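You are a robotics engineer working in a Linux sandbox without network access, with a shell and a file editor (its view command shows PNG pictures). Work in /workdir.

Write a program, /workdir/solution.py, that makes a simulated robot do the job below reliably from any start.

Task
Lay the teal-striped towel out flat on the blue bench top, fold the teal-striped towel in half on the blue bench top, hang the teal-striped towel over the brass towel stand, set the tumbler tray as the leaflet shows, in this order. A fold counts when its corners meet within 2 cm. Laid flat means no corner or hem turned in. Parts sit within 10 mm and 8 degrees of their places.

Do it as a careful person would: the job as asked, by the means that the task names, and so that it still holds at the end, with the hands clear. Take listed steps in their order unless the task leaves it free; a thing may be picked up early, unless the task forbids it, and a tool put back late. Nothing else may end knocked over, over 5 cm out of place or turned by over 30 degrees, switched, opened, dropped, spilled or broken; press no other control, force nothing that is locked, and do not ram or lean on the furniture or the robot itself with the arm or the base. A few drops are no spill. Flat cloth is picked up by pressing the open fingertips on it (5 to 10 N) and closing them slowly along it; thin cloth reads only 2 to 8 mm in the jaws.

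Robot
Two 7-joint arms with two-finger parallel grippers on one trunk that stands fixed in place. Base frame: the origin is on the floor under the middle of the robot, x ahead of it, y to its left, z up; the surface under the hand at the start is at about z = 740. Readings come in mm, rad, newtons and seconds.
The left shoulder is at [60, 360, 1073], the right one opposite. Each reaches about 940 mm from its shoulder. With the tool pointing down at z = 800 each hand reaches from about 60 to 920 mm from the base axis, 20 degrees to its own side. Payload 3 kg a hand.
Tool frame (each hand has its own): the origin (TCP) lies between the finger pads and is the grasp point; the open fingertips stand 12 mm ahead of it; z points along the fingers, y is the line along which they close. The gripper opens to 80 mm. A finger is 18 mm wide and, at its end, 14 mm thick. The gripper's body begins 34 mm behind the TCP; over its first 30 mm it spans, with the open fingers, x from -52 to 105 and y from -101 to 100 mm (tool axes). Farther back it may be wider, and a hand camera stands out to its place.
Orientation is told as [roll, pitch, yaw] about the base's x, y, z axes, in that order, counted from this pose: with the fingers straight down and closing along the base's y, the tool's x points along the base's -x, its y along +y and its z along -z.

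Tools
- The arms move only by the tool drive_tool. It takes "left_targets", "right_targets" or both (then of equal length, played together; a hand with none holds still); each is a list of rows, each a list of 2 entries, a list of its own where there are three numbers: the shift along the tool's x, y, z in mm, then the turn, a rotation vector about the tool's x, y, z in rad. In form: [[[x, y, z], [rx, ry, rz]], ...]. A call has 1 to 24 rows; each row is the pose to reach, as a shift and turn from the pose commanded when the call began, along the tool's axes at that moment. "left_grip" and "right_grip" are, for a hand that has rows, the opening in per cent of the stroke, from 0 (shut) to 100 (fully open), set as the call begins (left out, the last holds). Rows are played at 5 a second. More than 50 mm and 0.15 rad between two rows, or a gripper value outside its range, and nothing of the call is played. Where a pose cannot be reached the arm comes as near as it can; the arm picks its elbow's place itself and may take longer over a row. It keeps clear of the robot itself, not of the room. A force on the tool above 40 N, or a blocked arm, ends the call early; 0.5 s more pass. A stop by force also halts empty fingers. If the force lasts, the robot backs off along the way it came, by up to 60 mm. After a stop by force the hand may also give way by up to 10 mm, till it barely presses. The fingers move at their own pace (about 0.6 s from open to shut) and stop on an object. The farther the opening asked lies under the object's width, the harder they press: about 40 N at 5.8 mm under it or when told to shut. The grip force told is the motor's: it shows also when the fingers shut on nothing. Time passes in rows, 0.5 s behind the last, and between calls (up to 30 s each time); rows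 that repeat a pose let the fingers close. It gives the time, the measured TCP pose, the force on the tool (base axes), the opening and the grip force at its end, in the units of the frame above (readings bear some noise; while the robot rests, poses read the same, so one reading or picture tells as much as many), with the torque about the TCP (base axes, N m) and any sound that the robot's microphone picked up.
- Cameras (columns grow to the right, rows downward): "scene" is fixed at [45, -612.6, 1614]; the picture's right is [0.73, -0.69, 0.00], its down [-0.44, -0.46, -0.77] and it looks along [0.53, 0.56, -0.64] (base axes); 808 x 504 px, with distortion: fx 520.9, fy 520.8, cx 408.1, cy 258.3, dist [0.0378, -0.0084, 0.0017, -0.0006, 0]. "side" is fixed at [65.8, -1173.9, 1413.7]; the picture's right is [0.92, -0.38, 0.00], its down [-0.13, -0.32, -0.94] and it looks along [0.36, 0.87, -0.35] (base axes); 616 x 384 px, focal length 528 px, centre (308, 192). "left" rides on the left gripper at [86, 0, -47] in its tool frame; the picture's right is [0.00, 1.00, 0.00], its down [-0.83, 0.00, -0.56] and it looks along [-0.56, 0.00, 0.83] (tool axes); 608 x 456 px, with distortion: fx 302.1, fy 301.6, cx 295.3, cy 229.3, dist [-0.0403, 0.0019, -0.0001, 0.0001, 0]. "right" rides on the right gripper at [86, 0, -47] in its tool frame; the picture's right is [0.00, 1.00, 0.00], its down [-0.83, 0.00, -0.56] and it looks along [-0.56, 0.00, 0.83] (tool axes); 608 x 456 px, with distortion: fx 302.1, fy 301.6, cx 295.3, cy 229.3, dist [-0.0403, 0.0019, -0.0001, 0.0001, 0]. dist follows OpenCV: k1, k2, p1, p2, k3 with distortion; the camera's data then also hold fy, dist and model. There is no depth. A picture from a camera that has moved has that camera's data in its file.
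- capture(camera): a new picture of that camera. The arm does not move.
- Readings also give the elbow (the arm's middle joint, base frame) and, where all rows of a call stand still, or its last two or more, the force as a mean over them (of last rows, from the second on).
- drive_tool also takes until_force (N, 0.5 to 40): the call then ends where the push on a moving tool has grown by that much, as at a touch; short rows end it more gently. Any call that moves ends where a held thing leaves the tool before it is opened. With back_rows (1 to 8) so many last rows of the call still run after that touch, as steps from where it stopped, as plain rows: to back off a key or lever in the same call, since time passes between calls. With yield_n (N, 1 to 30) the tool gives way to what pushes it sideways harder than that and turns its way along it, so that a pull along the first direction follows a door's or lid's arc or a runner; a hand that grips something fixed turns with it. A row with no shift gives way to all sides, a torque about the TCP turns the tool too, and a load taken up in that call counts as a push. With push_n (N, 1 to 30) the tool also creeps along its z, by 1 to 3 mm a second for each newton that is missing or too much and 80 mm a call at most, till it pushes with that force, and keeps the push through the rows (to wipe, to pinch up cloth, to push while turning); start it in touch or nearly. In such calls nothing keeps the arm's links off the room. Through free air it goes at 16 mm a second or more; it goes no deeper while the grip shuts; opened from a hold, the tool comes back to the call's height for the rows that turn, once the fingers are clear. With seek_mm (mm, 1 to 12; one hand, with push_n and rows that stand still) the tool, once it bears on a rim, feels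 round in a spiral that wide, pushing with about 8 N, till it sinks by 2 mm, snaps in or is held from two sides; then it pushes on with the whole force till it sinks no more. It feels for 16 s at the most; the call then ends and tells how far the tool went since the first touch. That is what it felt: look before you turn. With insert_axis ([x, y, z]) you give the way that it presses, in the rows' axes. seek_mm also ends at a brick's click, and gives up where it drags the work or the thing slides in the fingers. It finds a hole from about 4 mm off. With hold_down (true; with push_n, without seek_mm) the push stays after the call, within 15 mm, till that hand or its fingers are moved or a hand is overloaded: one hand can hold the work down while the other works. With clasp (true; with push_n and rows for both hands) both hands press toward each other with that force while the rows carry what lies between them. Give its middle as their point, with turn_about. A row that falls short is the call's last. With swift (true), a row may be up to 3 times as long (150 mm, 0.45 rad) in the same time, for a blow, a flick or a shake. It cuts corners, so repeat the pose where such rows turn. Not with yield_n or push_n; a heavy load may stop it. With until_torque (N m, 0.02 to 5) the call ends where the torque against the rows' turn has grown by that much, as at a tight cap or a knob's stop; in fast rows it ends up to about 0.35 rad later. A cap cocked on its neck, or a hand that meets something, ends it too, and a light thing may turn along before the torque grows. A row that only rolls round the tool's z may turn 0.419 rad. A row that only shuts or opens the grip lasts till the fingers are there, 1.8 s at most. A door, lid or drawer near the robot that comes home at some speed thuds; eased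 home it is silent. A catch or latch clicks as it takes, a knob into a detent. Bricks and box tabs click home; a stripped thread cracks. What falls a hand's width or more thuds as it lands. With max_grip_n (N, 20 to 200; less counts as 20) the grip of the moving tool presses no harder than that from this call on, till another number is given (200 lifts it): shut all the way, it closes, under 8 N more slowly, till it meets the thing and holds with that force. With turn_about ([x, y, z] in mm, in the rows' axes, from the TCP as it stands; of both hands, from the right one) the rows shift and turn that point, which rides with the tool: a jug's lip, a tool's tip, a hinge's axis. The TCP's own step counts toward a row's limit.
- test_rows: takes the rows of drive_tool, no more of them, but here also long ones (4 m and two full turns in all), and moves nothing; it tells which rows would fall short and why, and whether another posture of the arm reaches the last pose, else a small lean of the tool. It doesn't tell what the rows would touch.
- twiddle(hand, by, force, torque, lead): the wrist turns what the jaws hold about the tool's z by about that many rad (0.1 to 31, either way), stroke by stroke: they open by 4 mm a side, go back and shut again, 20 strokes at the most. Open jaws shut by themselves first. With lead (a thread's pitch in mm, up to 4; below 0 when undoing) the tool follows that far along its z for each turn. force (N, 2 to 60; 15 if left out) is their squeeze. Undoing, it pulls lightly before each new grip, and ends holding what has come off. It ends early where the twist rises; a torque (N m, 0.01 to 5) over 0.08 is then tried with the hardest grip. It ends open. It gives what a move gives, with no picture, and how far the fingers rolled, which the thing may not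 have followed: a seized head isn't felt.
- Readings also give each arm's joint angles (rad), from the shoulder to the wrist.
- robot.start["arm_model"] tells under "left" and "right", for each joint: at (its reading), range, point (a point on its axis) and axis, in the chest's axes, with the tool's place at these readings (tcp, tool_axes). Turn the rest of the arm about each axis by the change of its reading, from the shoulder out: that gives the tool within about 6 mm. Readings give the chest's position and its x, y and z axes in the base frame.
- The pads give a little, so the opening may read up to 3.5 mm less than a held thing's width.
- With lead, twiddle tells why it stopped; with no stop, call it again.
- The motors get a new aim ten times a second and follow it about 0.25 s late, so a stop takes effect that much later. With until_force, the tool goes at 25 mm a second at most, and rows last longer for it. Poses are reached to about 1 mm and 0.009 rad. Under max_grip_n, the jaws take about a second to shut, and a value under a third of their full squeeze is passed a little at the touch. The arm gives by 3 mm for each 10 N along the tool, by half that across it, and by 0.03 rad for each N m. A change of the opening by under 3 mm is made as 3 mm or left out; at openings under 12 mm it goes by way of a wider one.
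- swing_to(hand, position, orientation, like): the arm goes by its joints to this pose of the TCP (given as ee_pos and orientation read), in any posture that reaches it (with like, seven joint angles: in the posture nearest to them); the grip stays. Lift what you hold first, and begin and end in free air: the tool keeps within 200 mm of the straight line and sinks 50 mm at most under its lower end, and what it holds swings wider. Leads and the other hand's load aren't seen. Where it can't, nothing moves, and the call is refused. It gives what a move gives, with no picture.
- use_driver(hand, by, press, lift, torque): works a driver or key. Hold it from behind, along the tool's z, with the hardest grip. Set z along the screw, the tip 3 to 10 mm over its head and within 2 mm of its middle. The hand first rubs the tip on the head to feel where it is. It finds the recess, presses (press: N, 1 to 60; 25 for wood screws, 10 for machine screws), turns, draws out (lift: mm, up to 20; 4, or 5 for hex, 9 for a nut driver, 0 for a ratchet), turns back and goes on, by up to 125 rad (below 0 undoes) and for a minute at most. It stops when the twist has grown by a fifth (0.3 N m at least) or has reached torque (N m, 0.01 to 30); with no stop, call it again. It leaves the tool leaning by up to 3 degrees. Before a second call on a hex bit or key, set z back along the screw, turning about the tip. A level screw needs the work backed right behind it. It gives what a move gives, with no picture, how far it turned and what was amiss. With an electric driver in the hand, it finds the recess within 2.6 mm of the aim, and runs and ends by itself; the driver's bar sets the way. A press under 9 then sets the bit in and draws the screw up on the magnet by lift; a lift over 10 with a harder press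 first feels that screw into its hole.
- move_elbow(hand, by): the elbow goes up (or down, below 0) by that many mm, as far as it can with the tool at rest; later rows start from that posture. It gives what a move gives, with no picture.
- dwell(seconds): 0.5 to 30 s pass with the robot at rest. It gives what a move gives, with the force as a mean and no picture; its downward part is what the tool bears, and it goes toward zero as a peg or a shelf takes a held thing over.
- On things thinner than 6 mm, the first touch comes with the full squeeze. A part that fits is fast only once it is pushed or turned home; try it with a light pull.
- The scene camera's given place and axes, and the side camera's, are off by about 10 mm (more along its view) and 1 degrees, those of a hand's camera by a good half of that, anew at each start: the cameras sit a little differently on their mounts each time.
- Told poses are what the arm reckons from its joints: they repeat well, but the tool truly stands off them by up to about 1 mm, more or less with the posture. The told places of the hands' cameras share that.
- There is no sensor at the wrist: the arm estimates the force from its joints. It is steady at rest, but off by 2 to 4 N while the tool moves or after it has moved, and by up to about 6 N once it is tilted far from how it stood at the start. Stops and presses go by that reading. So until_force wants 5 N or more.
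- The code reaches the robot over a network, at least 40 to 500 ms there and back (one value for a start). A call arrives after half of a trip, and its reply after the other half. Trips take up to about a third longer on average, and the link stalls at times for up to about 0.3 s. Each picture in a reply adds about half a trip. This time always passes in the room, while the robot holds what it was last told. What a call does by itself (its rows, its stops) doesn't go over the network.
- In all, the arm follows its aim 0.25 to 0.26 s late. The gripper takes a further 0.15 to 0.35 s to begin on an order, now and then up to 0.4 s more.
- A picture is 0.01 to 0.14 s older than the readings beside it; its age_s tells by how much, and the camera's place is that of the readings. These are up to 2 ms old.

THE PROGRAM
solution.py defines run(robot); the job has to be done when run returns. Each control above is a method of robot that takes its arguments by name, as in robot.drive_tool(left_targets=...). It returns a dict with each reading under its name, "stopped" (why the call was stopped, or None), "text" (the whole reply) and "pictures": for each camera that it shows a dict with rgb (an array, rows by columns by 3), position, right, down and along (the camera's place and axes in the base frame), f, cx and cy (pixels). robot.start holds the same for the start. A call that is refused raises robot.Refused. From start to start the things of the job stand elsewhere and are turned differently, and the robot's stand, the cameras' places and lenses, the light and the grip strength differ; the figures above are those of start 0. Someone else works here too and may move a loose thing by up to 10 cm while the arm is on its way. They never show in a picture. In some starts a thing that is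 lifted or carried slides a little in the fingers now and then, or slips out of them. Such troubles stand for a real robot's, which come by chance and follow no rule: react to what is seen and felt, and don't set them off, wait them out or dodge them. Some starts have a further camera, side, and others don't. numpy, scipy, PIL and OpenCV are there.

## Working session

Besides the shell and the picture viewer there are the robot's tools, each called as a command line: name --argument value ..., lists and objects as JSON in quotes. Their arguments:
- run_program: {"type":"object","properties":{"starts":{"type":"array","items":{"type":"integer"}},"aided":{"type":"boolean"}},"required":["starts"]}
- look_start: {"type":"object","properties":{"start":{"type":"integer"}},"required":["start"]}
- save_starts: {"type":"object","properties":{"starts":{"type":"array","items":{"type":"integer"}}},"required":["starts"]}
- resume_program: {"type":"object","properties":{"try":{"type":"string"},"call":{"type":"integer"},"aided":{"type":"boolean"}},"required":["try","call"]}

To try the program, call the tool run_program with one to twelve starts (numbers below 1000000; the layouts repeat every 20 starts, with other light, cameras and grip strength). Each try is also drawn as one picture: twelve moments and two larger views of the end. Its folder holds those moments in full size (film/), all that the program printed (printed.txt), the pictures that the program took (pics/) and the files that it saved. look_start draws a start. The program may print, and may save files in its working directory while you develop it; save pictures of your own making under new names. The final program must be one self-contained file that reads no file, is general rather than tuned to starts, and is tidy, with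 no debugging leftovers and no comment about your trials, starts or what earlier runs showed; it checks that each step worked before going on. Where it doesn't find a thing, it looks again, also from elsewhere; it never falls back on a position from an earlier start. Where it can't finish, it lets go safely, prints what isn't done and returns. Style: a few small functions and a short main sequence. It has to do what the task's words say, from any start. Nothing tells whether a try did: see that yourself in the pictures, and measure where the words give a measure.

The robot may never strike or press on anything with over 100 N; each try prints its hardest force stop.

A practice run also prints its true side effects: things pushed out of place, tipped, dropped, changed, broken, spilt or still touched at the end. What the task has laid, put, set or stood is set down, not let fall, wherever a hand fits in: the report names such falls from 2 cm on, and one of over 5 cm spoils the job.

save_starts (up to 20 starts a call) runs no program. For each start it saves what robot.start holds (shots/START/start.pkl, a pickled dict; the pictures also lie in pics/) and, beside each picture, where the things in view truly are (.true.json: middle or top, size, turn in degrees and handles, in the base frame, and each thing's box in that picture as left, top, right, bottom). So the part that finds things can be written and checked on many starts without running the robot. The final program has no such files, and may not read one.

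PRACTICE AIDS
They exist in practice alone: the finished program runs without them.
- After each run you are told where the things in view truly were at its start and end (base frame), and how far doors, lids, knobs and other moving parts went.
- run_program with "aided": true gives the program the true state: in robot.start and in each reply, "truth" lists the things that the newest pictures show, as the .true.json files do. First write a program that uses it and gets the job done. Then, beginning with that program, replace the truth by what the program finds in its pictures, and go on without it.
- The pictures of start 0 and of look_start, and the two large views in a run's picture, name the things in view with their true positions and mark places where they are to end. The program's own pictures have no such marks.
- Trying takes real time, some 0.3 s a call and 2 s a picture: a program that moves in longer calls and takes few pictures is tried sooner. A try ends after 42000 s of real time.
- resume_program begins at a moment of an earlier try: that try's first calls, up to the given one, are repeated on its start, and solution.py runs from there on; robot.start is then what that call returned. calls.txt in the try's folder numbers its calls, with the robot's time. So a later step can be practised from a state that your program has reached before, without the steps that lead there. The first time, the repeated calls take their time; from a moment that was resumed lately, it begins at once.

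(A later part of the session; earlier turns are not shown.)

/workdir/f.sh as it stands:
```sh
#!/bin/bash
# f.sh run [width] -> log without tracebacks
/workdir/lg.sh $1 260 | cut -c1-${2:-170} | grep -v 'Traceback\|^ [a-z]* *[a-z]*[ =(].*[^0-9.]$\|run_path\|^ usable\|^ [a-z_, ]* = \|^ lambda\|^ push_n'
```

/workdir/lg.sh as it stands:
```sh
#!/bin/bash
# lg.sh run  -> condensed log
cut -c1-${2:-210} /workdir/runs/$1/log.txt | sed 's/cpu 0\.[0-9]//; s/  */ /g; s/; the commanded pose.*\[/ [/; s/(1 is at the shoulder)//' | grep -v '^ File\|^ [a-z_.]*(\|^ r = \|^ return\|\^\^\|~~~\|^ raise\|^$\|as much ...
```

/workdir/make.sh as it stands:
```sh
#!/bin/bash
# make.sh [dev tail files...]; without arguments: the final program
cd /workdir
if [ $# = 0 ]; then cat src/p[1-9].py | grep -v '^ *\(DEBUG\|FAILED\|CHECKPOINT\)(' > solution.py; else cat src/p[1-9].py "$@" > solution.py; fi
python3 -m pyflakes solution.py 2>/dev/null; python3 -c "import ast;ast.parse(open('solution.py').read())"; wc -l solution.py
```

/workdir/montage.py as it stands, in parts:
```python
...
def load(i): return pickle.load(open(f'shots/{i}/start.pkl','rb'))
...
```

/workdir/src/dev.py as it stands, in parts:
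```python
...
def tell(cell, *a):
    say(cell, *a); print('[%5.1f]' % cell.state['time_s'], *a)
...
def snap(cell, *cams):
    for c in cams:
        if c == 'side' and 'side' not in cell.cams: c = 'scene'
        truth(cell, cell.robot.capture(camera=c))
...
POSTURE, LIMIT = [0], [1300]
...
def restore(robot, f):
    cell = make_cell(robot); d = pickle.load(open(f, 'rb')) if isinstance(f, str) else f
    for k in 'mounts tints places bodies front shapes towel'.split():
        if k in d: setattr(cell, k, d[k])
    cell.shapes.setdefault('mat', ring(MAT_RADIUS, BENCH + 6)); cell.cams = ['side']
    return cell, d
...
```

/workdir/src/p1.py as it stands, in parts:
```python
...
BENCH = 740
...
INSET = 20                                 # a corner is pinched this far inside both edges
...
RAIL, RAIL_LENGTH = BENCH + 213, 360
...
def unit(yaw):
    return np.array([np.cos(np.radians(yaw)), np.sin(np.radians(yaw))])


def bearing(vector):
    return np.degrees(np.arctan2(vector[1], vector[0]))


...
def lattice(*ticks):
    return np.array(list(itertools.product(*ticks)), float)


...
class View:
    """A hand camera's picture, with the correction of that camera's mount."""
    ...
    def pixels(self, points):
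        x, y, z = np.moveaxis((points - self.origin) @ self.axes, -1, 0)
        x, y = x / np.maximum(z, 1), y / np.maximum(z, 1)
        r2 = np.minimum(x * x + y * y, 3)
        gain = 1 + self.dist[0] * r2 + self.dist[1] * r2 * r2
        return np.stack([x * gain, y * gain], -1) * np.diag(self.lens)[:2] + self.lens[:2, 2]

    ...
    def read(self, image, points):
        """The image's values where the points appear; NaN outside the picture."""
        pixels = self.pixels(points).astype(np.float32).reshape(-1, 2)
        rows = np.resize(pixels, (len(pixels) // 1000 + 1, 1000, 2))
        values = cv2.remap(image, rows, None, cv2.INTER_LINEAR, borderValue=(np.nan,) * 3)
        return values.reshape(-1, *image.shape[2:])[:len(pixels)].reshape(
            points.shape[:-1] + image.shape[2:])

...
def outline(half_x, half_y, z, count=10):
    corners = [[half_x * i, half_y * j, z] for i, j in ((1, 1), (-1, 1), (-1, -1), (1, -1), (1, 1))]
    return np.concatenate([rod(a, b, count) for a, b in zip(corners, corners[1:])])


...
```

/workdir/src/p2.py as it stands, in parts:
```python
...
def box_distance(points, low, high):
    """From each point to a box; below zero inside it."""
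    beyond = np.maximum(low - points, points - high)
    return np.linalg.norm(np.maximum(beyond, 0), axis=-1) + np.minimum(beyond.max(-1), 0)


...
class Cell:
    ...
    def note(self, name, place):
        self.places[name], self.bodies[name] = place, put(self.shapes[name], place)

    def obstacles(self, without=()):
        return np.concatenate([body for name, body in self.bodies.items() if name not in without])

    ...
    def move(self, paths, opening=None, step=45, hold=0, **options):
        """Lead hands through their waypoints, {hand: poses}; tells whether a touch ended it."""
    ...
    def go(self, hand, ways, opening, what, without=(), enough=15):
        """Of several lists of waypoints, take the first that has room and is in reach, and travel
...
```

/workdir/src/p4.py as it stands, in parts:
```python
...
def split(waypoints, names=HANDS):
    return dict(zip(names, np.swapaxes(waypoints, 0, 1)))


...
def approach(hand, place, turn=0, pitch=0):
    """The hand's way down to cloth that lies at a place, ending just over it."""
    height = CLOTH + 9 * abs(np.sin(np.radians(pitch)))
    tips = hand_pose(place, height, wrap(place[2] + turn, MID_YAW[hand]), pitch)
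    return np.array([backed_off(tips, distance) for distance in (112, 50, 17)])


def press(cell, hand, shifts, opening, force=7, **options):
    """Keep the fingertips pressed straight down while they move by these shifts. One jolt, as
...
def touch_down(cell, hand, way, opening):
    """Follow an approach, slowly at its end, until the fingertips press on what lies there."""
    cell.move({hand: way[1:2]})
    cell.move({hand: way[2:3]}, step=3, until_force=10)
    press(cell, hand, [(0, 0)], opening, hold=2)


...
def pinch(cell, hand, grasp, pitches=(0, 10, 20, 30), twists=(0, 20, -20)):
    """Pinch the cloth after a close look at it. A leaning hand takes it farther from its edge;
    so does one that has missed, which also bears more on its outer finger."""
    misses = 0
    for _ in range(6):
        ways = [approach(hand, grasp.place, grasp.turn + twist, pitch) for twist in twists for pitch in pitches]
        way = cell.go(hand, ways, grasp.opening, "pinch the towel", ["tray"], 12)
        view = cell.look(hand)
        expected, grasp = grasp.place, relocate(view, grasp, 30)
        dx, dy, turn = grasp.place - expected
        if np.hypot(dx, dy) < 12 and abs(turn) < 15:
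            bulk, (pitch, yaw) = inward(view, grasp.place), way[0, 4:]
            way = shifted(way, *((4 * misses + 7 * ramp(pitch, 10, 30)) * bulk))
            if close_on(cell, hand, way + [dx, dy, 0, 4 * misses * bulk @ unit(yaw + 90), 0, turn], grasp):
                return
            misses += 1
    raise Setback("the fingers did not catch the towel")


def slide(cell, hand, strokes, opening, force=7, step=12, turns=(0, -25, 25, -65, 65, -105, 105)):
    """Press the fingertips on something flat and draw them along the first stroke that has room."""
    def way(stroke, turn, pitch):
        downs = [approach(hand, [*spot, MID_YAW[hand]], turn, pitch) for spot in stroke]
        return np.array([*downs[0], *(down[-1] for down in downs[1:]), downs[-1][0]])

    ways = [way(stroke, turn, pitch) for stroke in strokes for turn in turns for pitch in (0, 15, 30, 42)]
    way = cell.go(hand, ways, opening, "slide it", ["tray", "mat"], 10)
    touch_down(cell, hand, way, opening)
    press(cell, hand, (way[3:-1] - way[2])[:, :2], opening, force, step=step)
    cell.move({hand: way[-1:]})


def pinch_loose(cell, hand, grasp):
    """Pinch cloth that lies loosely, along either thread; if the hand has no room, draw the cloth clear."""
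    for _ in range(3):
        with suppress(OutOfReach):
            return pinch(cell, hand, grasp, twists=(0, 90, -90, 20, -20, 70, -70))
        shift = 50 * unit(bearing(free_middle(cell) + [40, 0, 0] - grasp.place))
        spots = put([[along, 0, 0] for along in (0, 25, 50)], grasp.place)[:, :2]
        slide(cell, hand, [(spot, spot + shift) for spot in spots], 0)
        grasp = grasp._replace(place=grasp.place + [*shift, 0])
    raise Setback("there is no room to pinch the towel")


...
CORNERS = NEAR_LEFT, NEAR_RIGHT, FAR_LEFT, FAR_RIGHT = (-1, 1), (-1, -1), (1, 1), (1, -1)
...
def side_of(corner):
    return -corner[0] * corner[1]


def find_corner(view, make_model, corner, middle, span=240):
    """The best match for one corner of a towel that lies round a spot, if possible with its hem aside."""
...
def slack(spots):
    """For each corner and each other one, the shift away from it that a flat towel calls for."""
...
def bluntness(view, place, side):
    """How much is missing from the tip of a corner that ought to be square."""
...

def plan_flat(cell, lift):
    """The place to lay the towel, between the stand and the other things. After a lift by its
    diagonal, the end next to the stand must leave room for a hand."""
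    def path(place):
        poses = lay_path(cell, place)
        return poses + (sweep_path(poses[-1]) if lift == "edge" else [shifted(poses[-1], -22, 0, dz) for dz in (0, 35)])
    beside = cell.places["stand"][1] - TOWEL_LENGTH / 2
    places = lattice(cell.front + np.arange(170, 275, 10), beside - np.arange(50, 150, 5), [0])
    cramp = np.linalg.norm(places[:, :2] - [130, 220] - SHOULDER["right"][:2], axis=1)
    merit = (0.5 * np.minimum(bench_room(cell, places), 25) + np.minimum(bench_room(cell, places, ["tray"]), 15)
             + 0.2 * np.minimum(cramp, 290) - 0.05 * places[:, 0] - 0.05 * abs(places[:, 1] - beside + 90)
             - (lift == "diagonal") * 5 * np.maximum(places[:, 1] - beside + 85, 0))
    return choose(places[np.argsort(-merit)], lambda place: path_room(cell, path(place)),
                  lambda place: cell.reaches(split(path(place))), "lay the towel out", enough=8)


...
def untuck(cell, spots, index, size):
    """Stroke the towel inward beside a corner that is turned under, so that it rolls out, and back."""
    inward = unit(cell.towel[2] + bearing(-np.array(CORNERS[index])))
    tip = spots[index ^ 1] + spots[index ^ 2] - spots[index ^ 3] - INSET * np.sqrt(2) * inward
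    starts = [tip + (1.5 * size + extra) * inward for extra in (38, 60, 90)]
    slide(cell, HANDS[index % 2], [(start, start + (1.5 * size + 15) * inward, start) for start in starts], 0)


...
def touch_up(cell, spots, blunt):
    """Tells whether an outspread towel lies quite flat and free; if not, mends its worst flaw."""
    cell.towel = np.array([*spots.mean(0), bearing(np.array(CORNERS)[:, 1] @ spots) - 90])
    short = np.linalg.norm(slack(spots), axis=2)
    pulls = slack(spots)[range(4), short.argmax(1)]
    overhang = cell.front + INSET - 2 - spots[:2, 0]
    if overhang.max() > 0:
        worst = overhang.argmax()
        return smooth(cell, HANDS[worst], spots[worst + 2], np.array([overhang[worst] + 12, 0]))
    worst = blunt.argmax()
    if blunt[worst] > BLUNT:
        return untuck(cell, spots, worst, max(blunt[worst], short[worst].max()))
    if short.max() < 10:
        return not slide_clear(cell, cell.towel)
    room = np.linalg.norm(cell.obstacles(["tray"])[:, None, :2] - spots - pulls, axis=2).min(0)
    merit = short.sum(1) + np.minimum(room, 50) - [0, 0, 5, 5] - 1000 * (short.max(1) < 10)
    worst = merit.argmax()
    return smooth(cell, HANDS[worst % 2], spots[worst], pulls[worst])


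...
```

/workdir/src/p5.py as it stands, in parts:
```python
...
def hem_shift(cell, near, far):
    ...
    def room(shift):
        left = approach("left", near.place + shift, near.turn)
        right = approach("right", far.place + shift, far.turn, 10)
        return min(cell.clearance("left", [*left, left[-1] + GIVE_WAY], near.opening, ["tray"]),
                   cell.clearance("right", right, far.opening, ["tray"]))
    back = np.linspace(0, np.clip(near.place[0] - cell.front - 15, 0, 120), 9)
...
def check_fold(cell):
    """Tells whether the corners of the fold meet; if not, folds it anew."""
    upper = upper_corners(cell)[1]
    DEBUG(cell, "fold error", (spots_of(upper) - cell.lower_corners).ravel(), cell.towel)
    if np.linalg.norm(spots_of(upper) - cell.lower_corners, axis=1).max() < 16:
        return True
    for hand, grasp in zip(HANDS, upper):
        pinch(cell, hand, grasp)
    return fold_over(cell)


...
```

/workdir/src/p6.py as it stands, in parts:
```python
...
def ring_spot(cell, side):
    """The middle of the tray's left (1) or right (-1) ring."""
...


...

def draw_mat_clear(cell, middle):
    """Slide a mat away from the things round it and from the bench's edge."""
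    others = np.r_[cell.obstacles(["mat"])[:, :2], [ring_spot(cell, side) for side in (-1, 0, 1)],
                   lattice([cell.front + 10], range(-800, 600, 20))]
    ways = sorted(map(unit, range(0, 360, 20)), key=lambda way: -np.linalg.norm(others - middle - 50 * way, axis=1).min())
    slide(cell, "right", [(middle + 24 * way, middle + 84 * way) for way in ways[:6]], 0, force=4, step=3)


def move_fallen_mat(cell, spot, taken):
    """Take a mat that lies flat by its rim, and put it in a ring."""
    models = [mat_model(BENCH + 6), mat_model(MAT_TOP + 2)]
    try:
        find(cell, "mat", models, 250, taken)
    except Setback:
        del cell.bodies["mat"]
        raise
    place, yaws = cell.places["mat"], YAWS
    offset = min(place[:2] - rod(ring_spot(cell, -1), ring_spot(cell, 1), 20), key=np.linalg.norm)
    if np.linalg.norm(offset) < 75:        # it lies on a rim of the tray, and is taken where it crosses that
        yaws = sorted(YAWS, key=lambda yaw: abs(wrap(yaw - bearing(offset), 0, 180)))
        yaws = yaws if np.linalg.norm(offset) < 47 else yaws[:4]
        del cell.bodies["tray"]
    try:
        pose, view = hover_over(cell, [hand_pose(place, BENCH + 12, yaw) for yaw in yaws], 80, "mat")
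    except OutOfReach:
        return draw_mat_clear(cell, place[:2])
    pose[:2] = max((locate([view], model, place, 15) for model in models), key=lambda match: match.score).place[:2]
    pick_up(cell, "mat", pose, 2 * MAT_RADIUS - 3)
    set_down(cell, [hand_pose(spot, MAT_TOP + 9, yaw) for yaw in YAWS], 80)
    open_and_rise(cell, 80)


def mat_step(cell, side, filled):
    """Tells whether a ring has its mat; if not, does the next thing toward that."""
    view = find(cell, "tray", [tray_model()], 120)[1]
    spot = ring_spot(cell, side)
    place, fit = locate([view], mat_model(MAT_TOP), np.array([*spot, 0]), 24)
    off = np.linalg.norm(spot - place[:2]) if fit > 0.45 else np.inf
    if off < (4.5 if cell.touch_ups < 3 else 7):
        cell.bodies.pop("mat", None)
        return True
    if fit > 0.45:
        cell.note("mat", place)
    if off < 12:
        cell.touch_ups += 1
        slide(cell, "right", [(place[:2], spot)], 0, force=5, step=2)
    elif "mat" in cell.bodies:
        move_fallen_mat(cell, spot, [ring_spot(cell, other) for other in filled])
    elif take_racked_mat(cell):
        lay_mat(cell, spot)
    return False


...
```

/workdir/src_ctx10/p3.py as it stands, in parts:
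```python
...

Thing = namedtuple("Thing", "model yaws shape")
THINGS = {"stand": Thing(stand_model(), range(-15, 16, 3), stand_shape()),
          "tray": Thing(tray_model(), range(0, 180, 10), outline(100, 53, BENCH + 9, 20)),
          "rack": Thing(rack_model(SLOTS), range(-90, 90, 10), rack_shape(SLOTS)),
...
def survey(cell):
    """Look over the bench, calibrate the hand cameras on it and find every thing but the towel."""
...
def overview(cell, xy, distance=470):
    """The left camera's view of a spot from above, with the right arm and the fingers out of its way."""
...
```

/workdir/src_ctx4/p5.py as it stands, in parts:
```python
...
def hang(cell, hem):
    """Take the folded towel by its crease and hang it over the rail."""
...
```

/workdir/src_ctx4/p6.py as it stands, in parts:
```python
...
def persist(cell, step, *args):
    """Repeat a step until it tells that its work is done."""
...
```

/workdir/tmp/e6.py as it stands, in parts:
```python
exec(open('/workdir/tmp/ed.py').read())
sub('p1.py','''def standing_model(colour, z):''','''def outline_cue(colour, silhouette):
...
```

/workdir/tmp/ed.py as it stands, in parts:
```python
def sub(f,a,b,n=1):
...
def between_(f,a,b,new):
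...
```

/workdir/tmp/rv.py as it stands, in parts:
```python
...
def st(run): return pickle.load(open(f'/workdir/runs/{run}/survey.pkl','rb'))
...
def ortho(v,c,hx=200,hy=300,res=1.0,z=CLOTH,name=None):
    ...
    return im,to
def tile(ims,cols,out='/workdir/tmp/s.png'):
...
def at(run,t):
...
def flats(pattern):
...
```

```bash
cd /workdir && ls runs/081_start703; cat runs/081_start703/printed.txt | tail -20; for r in 061 068 081; do echo $r; grep -h "fold error" runs/${r}_*/log.txt | cut -c1-80; done; cat tmp/t8.py; ls -t tmp/*.py | head -20
```

```text
calls.txt
film
film.png
flat.pkl
fold.pkl
hang.pkl
log.txt
pics
printed.txt
solution.py
survey.pkl
[263.0] towel done ['corners'] 0
[402.3] tray done 0
The job is done.
061
[194.4] fold error [-4.  0.  1. -7.] [318. 119.  -1.]
[132.7] fold error [-8. -0. -4. -5.] [339.  73.  -1.]
[131.3] fold error [-3.  3. -3. -5.] [353. 173.  -1.]
[176.0] fold error [-6.  1. -3. -4.] [281. -30.  -2.]
[218.8] fold error [-2.  1. -0. -4.] [282.  47.  -1.]
[617.1] fold error [-1.  3.  5. -7.] [305. 220.  -3.]
[165.6] fold error [-5.  7. -4. -1.] [328. 174.  -0.]
[369.5] fold error [-4. -0.  3. -1.] [357. 140.  -1.]
[197.6] fold error [-6. -3. -7. -9.] [357. 170.  -2.]
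[180.6] fold error [-3.  1. -1. -3.] [282. -29.  -0.]
[223.8] fold error [-6.  1. -3. -6.] [324. 194.  -1.]
[159.5] fold error [-6.  3. -7. -3.] [322. 171.  -0.]
068
[207.8] fold error [-4.  2. -2.  0.] [399. 114.  -0.]
[427.7] fold error [ 1.  1.  2. -2.] [496. 123.  -0.]
[182.3] fold error [-7.  2. -9. -3.] [283. -24.  -1.]
[183.1] fold error [-2.  1. -1. -4.] [296.  69.  -0.]
[585.3] fold error [-1.  3. -3. -6.] [326. 196.  -1.]
[133.6] fold error [-16.   5.  -4.  -2.] [287. -25.  -3.]
[181.5] fold error [-3.  7. -1. -8.] [286. -36.  -0.]
[153.4] fold error [-4. -2.  1. -8.] [391. 121.  -0.]
[148.3] fold error [-3.  3.  0. -8.] [386. 120.  -1.]
[146.6] fold error [-5.  6. -1. -3.] [349.  72.  -1.]
[150.5] fold error [-3.  2.  1. -6.] [295.  78.  -1.]
[156.2] fold error [-4.  5. -3. -7.] [300.  76.  -0.]
[143.8] fold error [-1.  3.  1. -6.] [281.  19.   0.]
081
[152.0] fold error [ -6.   2. -11.  -4.] [317. 102.  -2.]
[140.0] fold error [ -6.   2. -12.  -7.] [345.  65.   1.]
[195.2] fold error [-5.  4. -9. -2.] [496. 121.  -1.]
[157.0] fold error [-4. -0. -8. -2.] [346. 169.  -1.]
[161.9] fold error [-5. -1. -9. -1.] [280. -31.   0.]
[190.1] fold error [ -4.   4. -10.  -2.] [280. -29.  -2.]
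[164.9] fold error [ -7.   3. -12.  -7.] [302.  68.  -1.]
[423.1] fold error [ 0. -1. -2. -2.] [283.  56.  -1.]
[182.1] fold error [-5. -0. -5. -9.] [325. 186.  -2.]
[165.7] fold error [ -5.   7. -10.  -3.] [282. -27.  -1.]
[366.1] fold error [ -5.   1. -11.  -3.] [323. 166.  -0.]
exec(open('/workdir/tmp/rv.py').read())
ims=[]
for run,t,fits,short,spots in flats(sys.argv[1]):
    if fits.min()>0.4 and 18<short.max()<155:
        v=view(run,at(run,t),0); c=spots.mean(0)
        S=np.linalg.norm(slack(spots),axis=2); i,j=np.unravel_index(S.argmax(),(4,4))
        im,to=ortho(v,c,190,280,1.4)
        for s in spots: cv2.circle(im,to(s),3,(0,0,255),-1)
        cv2.line(im,to(spots[i]),to(spots[j]),(255,0,0),1)
        cv2.putText(im,'%s %d: %d'%(run[-3:],t,short.max()),(3,14),0,.5,(0,255,255),1); ims.append(im)
print(len(ims)); tile(ims,4)
tmp/t20.py
tmp/sol_081.py
tmp/t9.py
tmp/sol_066.py
tmp/e6.py
tmp/e5.py
tmp/t6.py
tmp/e4.py
tmp/e3.py
tmp/t8.py
tmp/rv.py
tmp/sol_061.py
tmp/e2.py
tmp/t7.py
tmp/e1.py
tmp/sol_060.py
tmp/pp.py
tmp/sol_054.py
tmp/t5.py
tmp/t4.py
```

```bash
cd /workdir && grep -l TRUTH runs/*/log.txt | tail; grep -h TRUTH runs/0[5-8]*/log.txt | tail -20; ls runs | tail -50 | tr '\n' ' '; ls runs/081_start703/pics | tail -5; ls runs/081_start703/film
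```

```text
runs/024_start107/log.txt
runs/028_start3/log.txt
runs/029_start3/log.txt
runs/030_start3/log.txt
runs/031_start3/log.txt
runs/032_start3/log.txt
runs/033_start3/log.txt
runs/035_start3/log.txt
runs/036_start3/log.txt
runs/042_start3/log.txt
061_start509 061_start511 061_start512 061_start517 061_start525 061_start529 061_start531 062_start509 063_start509 064_start512 065_start504 066_start511 067_start509 068_start601 068_start603 068_start606 068_start607 068_start609 068_start610 068_start613 068_start614 068_start615 068_start616 068_start618 068_start619 069_start606 070_start606 071_start606 072_start606 073_start606 074_start606 075_start606 076_start606 077_start606 078_start606 079_start606 080_start606 081_start700 081_start701 081_start702 081_start703 081_start704 081_start705 081_start706 081_start707 081_start708 081_start709 081_start710 081_start711 082_start701 303_right.png
306_right.json
306_right.png
313_left.json
313_left.png
00_0s.png
01_22s.png
02_41s.png
03_71s.png
04_99s.png
05_120s.png
06_155s.png
07_187s.png
08_235s.png
09_298s.png
10_354s.png
11_418s.png
```

```bash
cd /workdir && cat tmp/t9.py; for s in 700 702 703 704 705 706 707 708 709 710 711; do ls runs/081_start$s/pics/*_side.png runs/081_start$s/pics/*_scene.png 2>/dev/null | sort | tail -1; done
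```

```text
exec(open('/workdir/tmp/rv.py').read())
ims=[]
for f in sorted(glob.glob('/workdir/runs/061_*/survey.pkl')):
    run=f.split('/')[-2]; d=st(run); L=d['places']['leaflet']
    up,across=np.meshgrid(np.arange(270,-5,-1.0),np.arange(230,-230,-1.15),indexing='ij')
    P=put(np.column_stack([up.ravel()*LEAFLET_SLOPE,across.ravel(),BENCH+up.ravel()]),L).reshape(*up.shape,3)
    v=View(pic(f'/workdir/runs/{run}/pics/000_scene.png'))
    ims.append(np.nan_to_num(v.read(v.rgb.astype('f4'),P)).astype('u1')[...,::-1])
tile(ims,4)
runs/081_start700/pics/158_side.png
runs/081_start702/pics/146_side.png
runs/081_start703/pics/186_side.png
runs/081_start704/pics/168_side.png
runs/081_start705/pics/162_side.png
runs/081_start706/pics/182_side.png
runs/081_start707/pics/177_side.png
runs/081_start708/pics/318_side.png
runs/081_start709/pics/175_side.png
runs/081_start710/pics/170_side.png
runs/081_start711/pics/305_side.png
```

```bash
cd /workdir && cat > tmp/t21.py <<'E'
exec(open('/workdir/tmp/rv.py').read())
ims=[]
for f in sorted(glob.glob('/workdir/runs/%s/hang.pkl'%sys.argv[1])):
    run=f.split('/')[-2]; d=pickle.load(open(f,'rb')); S=d['places']['stand']
    g=sorted(glob.glob(f'/workdir/runs/{run}/pics/*_s*.png'))[-1]
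    v=View(pic(g)); c=v.pixels(np.array([*S[:2],RAIL-70.])).astype(int)
    im=v.rgb[c[1]-45:c[1]+45,c[0]-60:c[0]+60,::-1]
    im=cv2.resize(im,None,fx=3.2,fy=3.2,interpolation=cv2.INTER_CUBIC); cv2.putText(im,run[-3:],(3,14),0,.5,(0,0,255),1); ims.append(im)
tile(ims,4)
E
python3 tmp/t21.py '081_*'
```

```text
(no output)
```

View /workdir/tmp/s.png

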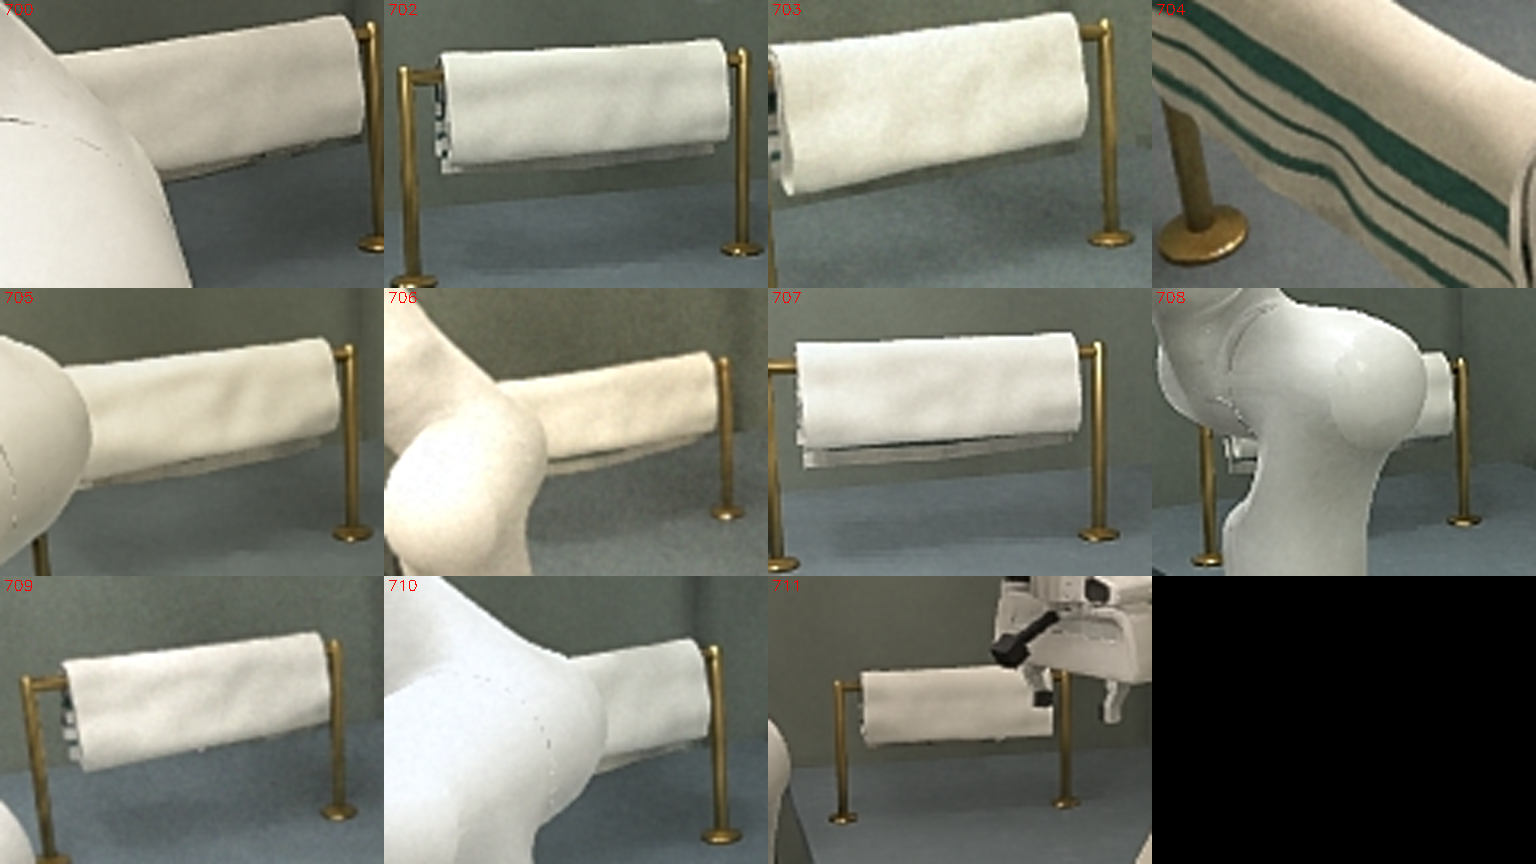

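```bash
cd /workdir && awk '$2>92 && $2<97' runs/081_start701/calls.txt; grep -n "CHECKPOINT" runs/081_start703/log.txt; cat > src/t.py <<'E'
def measure(cell):
    view = overview(cell, cell.towel)
    places, fits = map(np.array, zip(*(find_corner(view, corner_model, corner, cell.towel) for corner in CORNERS)))
    blunt = np.array([bluntness(view, place, side_of(corner)) for place, corner in zip(places, CORNERS)])
    tell(cell, 'blunt', blunt, np.linalg.norm(slack(places[:, :2]), axis=2).max(1))
    return places[:, :2], blunt
def run(robot):
    cell, d = restore(robot, '/workdir/runs/081_start701/survey.pkl'); cell.state = dict(robot.start)
    cell.towel = np.array([536., 120, 0])
    for length in (85, 110):
        spots, blunt = measure(cell)
        if blunt[3] < 12: return
        index, size = 3, 30
        inward = unit(cell.towel[2] + bearing(-np.array(CORNERS[index])))
        tip = spots[index ^ 1] + spots[index ^ 2] - spots[index ^ 3] - INSET * np.sqrt(2) * inward
        start = tip + (1.5 * size + 38) * inward
        way = approach('right', [*start, 65])
        cell.go('right', [way], 0, 'x', ['tray'])
        touch_down(cell, 'right', way, 0); snap(cell, 'right', 'left')
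        press(cell, 'right', [length * inward], 0, step=12); snap(cell, 'right', 'left')
        press(cell, 'right', [-length * inward], 0, step=12); snap(cell, 'right', 'left')
        cell.move({'right': way[:1]})
    measure(cell)
E
./make.sh src/dev.py src/t.py
```

```text
56 94.2 s drive_tool
57 94.4 s capture
58 95.0 s test_rows
1:[ 10.4] CHECKPOINT survey
41:[115.5] CHECKPOINT flat
61:[195.2] CHECKPOINT fold
72:[259.9] CHECKPOINT hang
1779 solution.py
```

resume_program --try "081_start701" --call 56

```text
start 701: the program ran to its end; ended at 119 s after 24 calls; force stops 0; side effects: none; picture: runs/083_start701/film.png
truly, at the start (base frame, mm): 
truly, at the end (base frame, mm): 
[ 96.8] blunt [ 3.  6.  5. 29.] [19. 29.  7. 29.]
[118.9] blunt [5. 8. 5. 3.] [9. 8. 7. 9.]
```

```bash
cd /workdir && cat > tmp/t22.py <<'E'
exec(open('/workdir/tmp/rv.py').read())
for f in sorted(glob.glob('/workdir/runs/0[5-8]*/log.txt')):
    run=f.split('/')[-2]
    if run[:3] not in ('054','060','061','068','081') or not os.path.exists(f.replace('log.txt','survey.pkl')): continue
    T=st(run)['places']['tray']; stage='flat'
    for l in open(f):
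        if 'CHECKPOINT flat' in l: stage='fold'
        if 'CHECKPOINT fold' in l: stage='hang'
        if 'plan_flat' in l: stage=l.split('plan_flat')[1].split()[0]
        m=re.match(r'\[ *([\d.]+)\] missed (\w+) \[(.*?)\]',l); kind='MISS'
        if m: p=np.array(m[3].split(),float)
        else:
            m=re.match(r'\[ *([\d.]+)\] pinch (\w+) +L \[(.*?)\] (\S+) R \[(.*?)\] (\S+)',l); kind='ok'
            if not m: continue
            p=np.array(m[3 if m[2]=='left' else 5].split(),float)
        o=p[:2]-T[:2]; loc=np.array([o@unit(T[2]),o@unit(T[2]+90)])
        d=box_distance(loc,-np.array([100,53]),np.array([100,53]))
        if kind=='MISS' or d<30: print(run,m[1],stage,kind,m[2],p.round(),'tray %.0f'%d)
E
python3 tmp/t22.py
```

```text
054_start301 131.6 fold ok left [416. -73. 756.   0.  -0.   0.] tray 18
060_start401 29.5 first MISS left [530. 146. 756.   0.   0. -99.] tray 212
060_start401 38.7 first MISS left [529. 142. 757.  -0.  -0. -93.] tray 207
060_start401 145.9 fold ok left [419. -67. 759.  -0.  -0.   4.] tray 16
060_start405 280.1 edge MISS left [ 538.   44.  758.    0.   30. -132.] tray 362
060_start409 95.5 edge MISS left [333. 404. 761.  -1.  30. -63.] tray 598
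060_start409 470.2 edge MISS left [ 553.  277.  758.    0.    0. -135.] tray 513
060_start409 869.7 diagonal MISS left [290. 279. 763.  -0.  20.   7.] tray 470
060_start411 309.4 edge MISS right [568.  34. 759.  -0.  30. 129.] tray 265
060_start411 392.7 edge MISS right [305.   6. 763.  -0.   0.  87.] tray 136
060_start411 407.3 edge MISS right [299.  14. 766.  -0.  -0.  78.] tray 144
060_start412 45.7 first MISS right [518.  -4. 760.   0.  10.  89.] tray 167
060_start412 61.7 first MISS right [505.   3. 759.  -1.  -0.  76.] tray 170
060_start412 72.8 first MISS right [496.  15. 762.   0.  -1.  76.] tray 181
060_start412 117.9 edge MISS right [461.  19. 759.  -1.  -1.  68.] tray 181
060_start412 129.1 edge MISS right [454.  30. 761.   0.  -0.  57.] tray 191
060_start412 139.9 edge MISS right [448.  44. 761.   0.  -0.  50.] tray 205
060_start412 365.2 edge MISS right [593.  50. 758.  -0.  20. 150.] tray 247
061_start508 42.6 corners MISS left [ 354.  105.  756.    0.   -0. -100.] tray 436
061_start508 60.2 corners MISS left [ 346.  104.  757.    0.    0. -100.] tray 434
061_start509 180.1 edge MISS right [538.  70. 757.  -0.  20. 122.] tray 320
061_start509 196.2 edge MISS right [544.  64. 757.   0.  20. 139.] tray 318
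061_start509 364.4 diagonal MISS left [ 382.  263.  756.    0.    0. -139.] tray 462
061_start509 471.9 edge MISS right [552.  24. 758.  -0.  30. 129.] tray 291
061_start512 53.8 corners MISS right [516.  -3. 759.  -0.  10.  89.] tray 167
061_start512 71.7 corners MISS right [501.   2. 758.  -1.  -1.  75.] tray 168
061_start512 84.9 corners MISS right [492.  12. 761.   0.  -0.  73.] tray 176
068_start601 161.8 fold ok left [435. -39. 759.  -0.   0.   6.] tray 20
068_start603 32.7 corners MISS left [ 552.  218.  757.    0.   -0. -103.] tray 430
068_start603 46.5 corners MISS left [ 544.  218.  756.    3.    0. -103.] tray 429
068_start603 60.3 corners MISS left [ 550.  216.  756.    7.   -0. -101.] tray 427
068_start603 74.0 corners MISS left [ 558.  214.  757.    9.   -0. -104.] tray 426
068_start603 84.1 corners MISS left [ 562.  211.  758.   13.    0. -108.] tray 424
068_start603 118.2 corners MISS left [543. 235. 757.   0.  -0. -95.] tray 446
068_start603 128.1 corners MISS left [537. 235. 756.   3.  -0. -95.] tray 445
068_start603 143.5 corners MISS left [ 547.  241.  756.    6.    0. -100.] tray 452
068_start603 153.8 corners MISS left [ 550.  238.  756.    8.    0. -105.] tray 449
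068_start603 164.2 corners MISS left [ 556.  234.  758.   12.    0. -104.] tray 446
068_start609 183.0 edge MISS left [482. 400. 760.   0.  30. -77.] tray 612
068_start609 194.1 edge MISS left [480. 396. 759.  -3.  30. -77.] tray 607
068_start609 205.3 edge MISS left [477. 393. 758.  -6.  30. -84.] tray 604
068_start609 216.6 edge MISS left [472. 385. 759.  -8.  30. -85.] tray 595
068_start609 228.1 edge MISS left [469. 382. 759. -11.  30. -85.] tray 592
068_start609 239.3 edge MISS left [466. 378. 760. -13.  30. -85.] tray 587
081_start701 232.5 edge MISS right [420. -89. 761.   0.   0.  91.] tray 13
081_start701 245.4 edge MISS right [413. -82. 759.  -3.   0.  83.] tray 21
081_start701 260.4 edge MISS right [406. -75. 757.  -5.  -0.  78.] tray 28
081_start701 275.4 edge ok right [413. -76. 759.  -8.  -0.  81.] tray 21
081_start701 468.2 edge ok right [ 422. -122.  762.    0.   -0.   53.] tray 8
081_start701 530.4 edge MISS right [ 514. -112.  762.    0.   -0.   77.] tray -23
081_start701 541.6 edge MISS right [ 511. -110.  763.    3.    0.   82.] tray -26
081_start701 552.6 edge MISS right [ 506. -106.  763.    6.    0.   80.] tray -32
081_start701 563.8 edge MISS right [ 504. -102.  765.   10.    0.   81.] tray -34
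081_start701 574.7 edge MISS right [ 502. -103.  765.   10.   -0.   81.] tray -36
081_start701 622.4 diagonal ok right [ 518. -132.  762.    0.   -0.  -38.] tray -17
081_start701 657.2 diagonal MISS left [456. 267. 756.   0.   0. -38.] tray 325
081_start701 670.8 diagonal MISS left [457. 270. 756.  -3.  -0. -15.] tray 328
081_start701 682.1 diagonal MISS left [459. 268. 756.  -5.  -0.  -5.] tray 326
081_start701 693.4 diagonal MISS left [460. 259. 756.  -7.   0.   4.] tray 317
081_start701 751.9 edge ok right [ 444. -113.  768.   -0.   -0.   93.] tray -13
081_start701 976.5 edge ok right [533. -96. 765.   0.  -0.  37.] tray -6
081_start701 1289.6 fold ok left [413. -46. 757.   0.  -0.   2.] tray 26
081_start711 29.9 corners MISS left [322. 270. 759.  -0.  30. -99.] tray 402
```

```bash
cd /workdir && cp -r src src_ctx11 && cat > tmp/t23.py <<'E'
exec(open('/workdir/tmp/rv.py').read())
ims=[]
for run,t,fits,short,spots in flats(sys.argv[1]):
    if float(sys.argv[2])<t<float(sys.argv[3]):
        v=view(run,at(run,t),0); d=st(run); c=[d['front']+170,d['places']['stand'][1]-290]
        im,to=ortho(v,c,200,300,1.6)
        cv2.putText(im,'%s %d'%(run[-3:],t),(3,14),0,.5,(0,255,255),1); ims.append(im)
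print(len(ims)); tile(ims,4)
E
python3 tmp/t23.py 081_start701 300 1215;  ./f.sh 081_start701 150 | grep -v "locate\|posture\| edge -\?1 " | tail -n +120 | head -30
```

```text
12
[1086.6] pinch left L [437. 254. 762. 0. -0. -16.] 7.7 R [ 420. -450. 1120. -0. 0. 32.] 80.0 
[1086.6] take_any_end left L [437. 254. 762. 0. -0. -16.] 7.7 R [ 420. -450. 1120. -0. 0. 32.] 80.0 
[1103.4] trail left L [496. 261. 841. 0. 0. -90.] 7.0 R [ 420. -450. 1120. -0. 0. 32.] 80.0 
[1118.6] pinch right L [496. 261. 841. 0. 0. -90.] 7.0 R [534. 43. 759. -0. 0. 162.] 3.5 
[1124.6] put_down L [474. 261. 822. 0. 0. -90.] 43.8 R [534. 43. 760. -0. 0. 162.] 3.5 
[1142.2] trail right L [ 422. 450. 1119. -0. -0. -33.] 80.0 R [497. -60. 840. 0. -0. 90.] 2.9 
[1155.3] pinch left L [545. 159. 758. -0. -0. -67.] 3.5 R [496. -60. 840. 0. -0. 90.] 2.9 
[1171.3] spread L [434. 304. 772. 0. 25. -90.] 3.5 R [ 435. -134. 772. -1. 0. 90.] 3.2 
[1187.9] flat [0.89, 0.61, 0.86, 0.9] [19. 39. 39. 28.] [ 416. 307. 363. -111. 652. 262. 585. -172.]
[1187.9] blunt [ 3. 28. 6. 2.]
[1200.7] slide right L [ 493. 84. 1133. 0. 9. 0.] 0.0 R [623. -98. 832. -0. 42. 90.] 0.0 
[1200.7] smooth right L [ 493. 84. 1133. 0. 9. 0.] 0.0 R [623. -98. 832. -0. 42. 90.] 0.0 
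[1205.8] flat [0.89, 0.93, 0.84, 0.86] [17. 27. 27. 7.] [ 414. 304. 369. -130. 651. 262. 624. -170.]
[1205.8] blunt [4. 8. 4. 2.]
[1218.6] slide right L [ 459. 71. 1134. 0. 9. 0.] 0.0 R [657. -96. 831. -0. 42. 90.] 0.0 
[1218.6] smooth right L [ 459. 71. 1134. 0. 9. 0.] 0.0 R [657. -96. 831. -0. 42. 90.] 0.0 
[1223.7] flat [0.91, 0.95, 0.82, 0.85] [ 9. 28. 28. 10.] [ 404. 291. 398. -147. 651. 264. 654. -166.]
[1223.7] blunt [3. 7. 4. 0.]
[1235.4] slide left L [668. 294. 853. -0. -0. -65.] 0.0 R [ 420. -449. 1120. 0. 0. 32.] 79.4 
[1235.4] smooth left L [668. 294. 853. -0. -0. -65.] 0.0 R [ 420. -449. 1120. 0. 0. 32.] 79.4 
[1239.6] flat [0.92, 0.94, 0.84, 0.87] [2. 2. 2. 2.] [ 411. 295. 400. -145. 667. 290. 657. -152.]
[1239.6] blunt [3. 9. 3. 2.]
[1252.2] slide left L [582. 297. 843. 0. 30. -65.] 70.4 R [ 420. -450. 1120. 0. 0. 32.] 79.4 
[1256.9] flat [0.9, 0.96, 0.84, 0.88] [2. 2. 1. 2.] [ 431. 353. 406. -85. 688. 341. 661. -100.]
[1256.9] blunt [3. 9. 4. 2.]
[1256.9] CHECKPOINT flat
[1260.8] hem_shift [-0. 40.] L [ 506. -32. 1086. 0. 9. 0.] 0.0 R [ 420. -450. 1120. -0. 0. 33.] 79.4 
[1274.9] slide left L [541. 57. 853. 0. 0. -65.] 69.8 R [ 421. -450. 1119. -0. 0. 33.] 79.4 
[1279.1] hem_shift L [ 506. 8. 1086. -0. 9. 0.] 0.0 R [ 420. -450. 1121. 0. -0. 32.] 79.4 
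[1289.6] pinch left L [413. -46. 757. 0. -0. 2.] 4.2 R [ 420. -450. 1121. 0. -0. 32.] 79.4 
```

View /workdir/tmp/s.png

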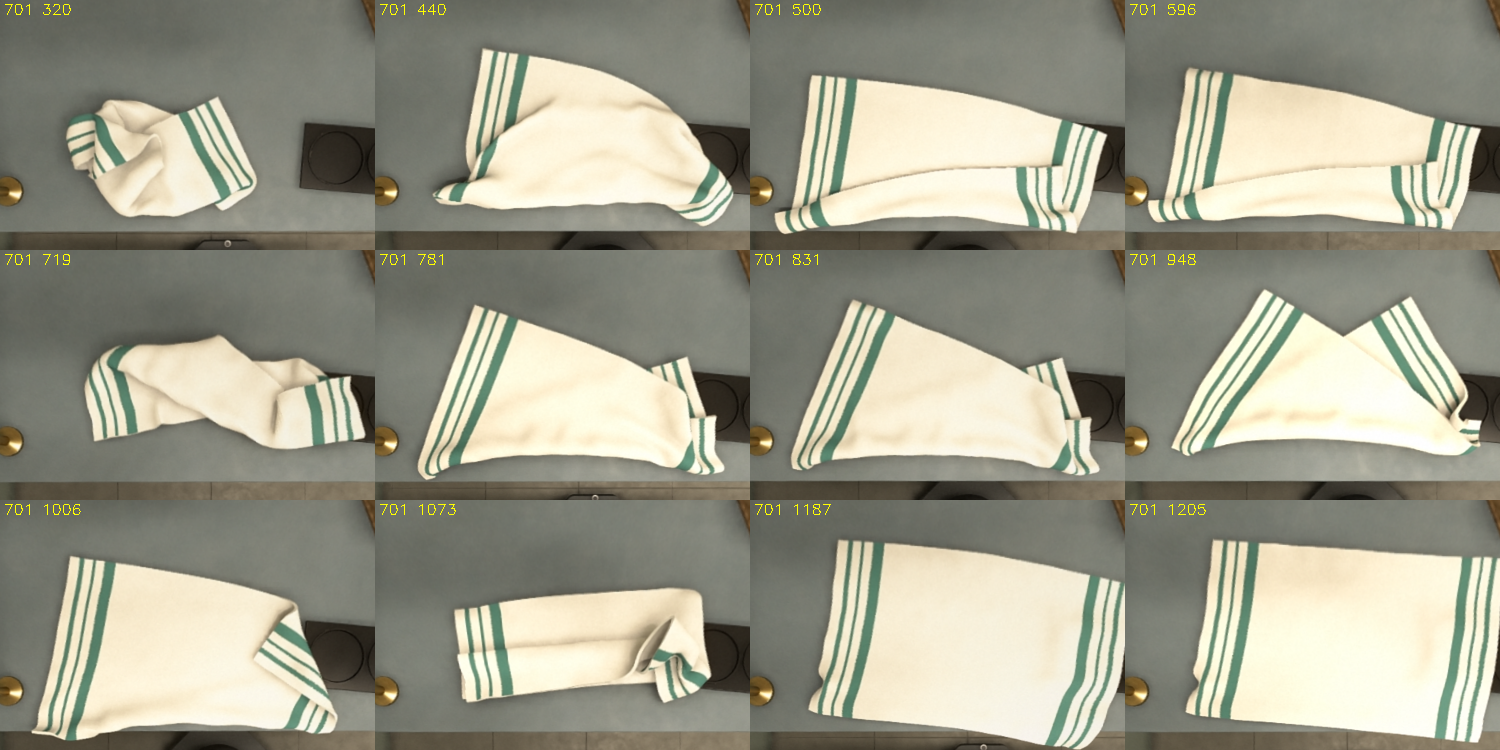

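```bash
cd /workdir && cat > tmp/e7.py <<'E'
exec(open('/workdir/tmp/ed.py').read())
sub('p3.py','outline(100, 53, BENCH + 9, 20)),','lattice(np.linspace(-100, 100, 14), np.linspace(-53, 53, 8), [BENCH + 9])),')
sub('p3.py','''Thing = namedtuple("Thing", "model yaws shape")
''','''def tray_shape():
    return lattice(np.linspace(-100, 100, 14), np.linspace(-53, 53, 8), [BENCH + 9])


Thing = namedtuple("Thing", "model yaws shape")
''')
sub('p3.py','range(0, 180, 10), lattice(np.linspace(-100, 100, 14), np.linspace(-53, 53, 8), [BENCH + 9])),','range(0, 180, 10), tray_shape()),')
sub('p4.py','"pinch the towel", ["tray"], 12)','"pinch the towel", enough=12)')
sub('p4.py','def slide(cell, hand, strokes, opening, force=7, step=12, turns=(0, -25, 25, -65, 65, -105, 105)):','def slide(cell, hand, strokes, opening, force=7, step=12, turns=(0, -25, 25, -65, 65, -105, 105), over=()):')
sub('p4.py','"slide it", ["tray", "mat"], 10)','"slide it", over, 10)')
sub('p4.py','start + (1.5 * size + 15) * inward','start + (2 * size + 25) * inward')
sub('p4.py','cell.obstacles(["tray"])[:, None, :2]','cell.obstacles()[:, None, :2]')
sub('p4.py','for along in (0, 25, 50)], grasp.place)','for along in range(0, 126, 25)], grasp.place)')
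sub('p5.py','near.opening, ["tray"]),','near.opening),')
sub('p5.py','far.opening, ["tray"]))','far.opening))')
sub('p5.py','axis=1).max() < 16:','axis=1).max() < 15:')
between_('p6.py','def draw_mat_clear','def move_fallen_mat','''def draw_mat_clear(cell, middle):
    """Slide a mat away from the things round it and from the bench's edge."""
    others = np.r_[cell.obstacles(["mat"])[:, :2], lattice([cell.front + 10], range(-800, 600, 20))] - middle
    ways = sorted(map(unit, range(0, 360, 20)), key=lambda way: -np.linalg.norm(others - 50 * way, axis=1).min())
    strokes = [(middle + 24 * way, middle + 84 * way) for way in ways[:6]]
    slide(cell, "right", strokes, 0, force=4, step=3, over=["tray", "mat"])


''')
sub('p6.py','0, force=5, step=2)','0, force=5, step=2, over=["tray", "mat"])')
E
cat tmp/ed.py; python3 tmp/e7.py; sed -n '/def draw_mat_clear/,/def mat_step/p' src/p6.py; grep -n '"tray"' src/p*.py | cut -c1-150; awk '$2>498 && $2<502' runs/081_start701/calls.txt; awk '$2>194 && $2<197' runs/081_start703/calls.txt
```

```text
def sub(f,a,b,n=1):
    p=open('/workdir/src/'+f).read(); assert p.count(a)>=1,(f,a); open('/workdir/src/'+f,'w').write(p.replace(a,b) if n==0 else p.replace(a,b,n))
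def between_(f,a,b,new):
    p=open('/workdir/src/'+f).read(); i=p.index(a); j=p.index(b,i+1) if b else len(p); open('/workdir/src/'+f,'w').write(p[:i]+new+p[j:])
def draw_mat_clear(cell, middle):
    """Slide a mat away from the things round it and from the bench's edge."""
    others = np.r_[cell.obstacles(["mat"])[:, :2], lattice([cell.front + 10], range(-800, 600, 20))] - middle
    ways = sorted(map(unit, range(0, 360, 20)), key=lambda way: -np.linalg.norm(others - 50 * way, axis=1).min())
    strokes = [(middle + 24 * way, middle + 84 * way) for way in ways[:6]]
    slide(cell, "right", strokes, 0, force=4, step=3, over=["tray", "mat"])


def move_fallen_mat(cell, spot, taken):
    """Take a mat that lies flat by its rim, and put it in a ring."""
    models = [mat_model(BENCH + 6), mat_model(MAT_TOP + 2)]
    try:
        find(cell, "mat", models, 250, taken)
    except Setback:
        del cell.bodies["mat"]
        raise
    place, yaws = cell.places["mat"], YAWS
    offset = min(place[:2] - rod(ring_spot(cell, -1), ring_spot(cell, 1), 20), key=np.linalg.norm)
    if np.linalg.norm(offset) < 75:        # it lies on a rim of the tray, and is taken where it crosses that
        yaws = sorted(YAWS, key=lambda yaw: abs(wrap(yaw - bearing(offset), 0, 180)))
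        yaws = yaws if np.linalg.norm(offset) < 47 else yaws[:4]
        del cell.bodies["tray"]
    try:
        pose, view = hover_over(cell, [hand_pose(place, BENCH + 12, yaw) for yaw in yaws], 80, "mat")
    except OutOfReach:
        return draw_mat_clear(cell, place[:2])
    pose[:2] = max((locate([view], model, place, 15) for model in models), key=lambda match: match.score).place[:2]
    pick_up(cell, "mat", pose, 2 * MAT_RADIUS - 3)
    set_down(cell, [hand_pose(spot, MAT_TOP + 9, yaw) for yaw in YAWS], 80)
    open_and_rise(cell, 80)


def mat_step(cell, side, filled):
src/p1.py:164:                "mat": mat, "tray": tray, "tray or mat": np.maximum(tray, mat)}
src/p1.py:293:    return Model("tray or mat", [0, 0, TRAY_FLOOR], [("tray", rims(BENCH + 7, -2, -8), rims(BENCH + 4, 3, 9))])
src/p3.py:25:          "tray": Thing(tray_model(), range(0, 180, 10), tray_shape()),
src/p3.py:76:    for name in ("tray", "rack", "green", "brown"):
src/p4.py:30:    return min(cell.clearance(hand, paths[hand], opening, ["tray"]) for hand in HANDS)
src/p4.py:255:    merit = (0.5 * np.minimum(bench_room(cell, places), 25) + np.minimum(bench_room(cell, places, ["tray"]), 15)
src/p6.py:59:    pose = cell.go("right", ways, opening, "set the %s down" % name, ["tray"], 10)[-1]
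src/p6.py:75:    tray = cell.places["tray"]
src/p6.py:113:    slide(cell, "right", strokes, 0, force=4, step=3, over=["tray", "mat"])
src/p6.py:129:        del cell.bodies["tray"]
src/p6.py:142:    view = find(cell, "tray", [tray_model()], 120)[1]
src/p6.py:153:        slide(cell, "right", [(place[:2], spot)], 0, force=5, step=2, over=["tray", "mat"])
src/p6.py:176:    free = lattice(cell.front + np.array([220, 140]), cell.places["tray"][1] + np.array([260, 340, 180]), YAWS[::2])
src/p6.py:183:    find(cell, "tray", [tray_model()], 120)
285 500.4 s drive_tool
286 500.6 s capture
287 501.8 s test_rows
121 195.2 s drive_tool
122 195.4 s capture
123 195.9 s capture
124 196.3 s test_rows
```

```bash
cd /workdir && python3 - <<'E'
exec(open('/workdir/tmp/ed.py').read())
sub('p6.py','''    others = np.r_[cell.obstacles(["mat"])[:, :2], lattice([cell.front + 10], range(-800, 600, 20))] - middle
''','''    others = np.r_[cell.obstacles(["mat"])[:, :2], [ring_spot(cell, side) for side in (-1, 0, 1)],
                   lattice([cell.front + 10], range(-800, 600, 20))] - middle
''')
sub('dev.py',"cell.shapes.setdefault('mat'","cell.shapes['tray'] = tray_shape(); cell.note('tray', cell.places['tray']); cell.shapes.setdefault('mat'")
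E
cat > src/t.py <<'E'
def run(robot):
    cell, d = restore(robot, '/workdir/runs/081_start701/survey.pkl'); cell.state = dict(robot.start)
    cell.towel = np.array([536., 120, 0]); cell.lifts = ['corners', 'edge', 'diagonal', 'edge']; cell.setbacks = 1
    LIMIT[0] = 800
    persist(cell, flat_step, tries=8)
    tell(cell, 'flat')
E
./make.sh src/dev.py src/t.py
```

```text
1767 solution.py
```

resume_program --try "081_start701" --call 285

```text
start 701: the program ran to its end; ended at 628 s after 85 calls; force stops 0; side effects: none; picture: runs/084_start701/film.png
truly, at the start (base frame, mm): 
truly, at the end (base frame, mm): 
[627.5] flat
```

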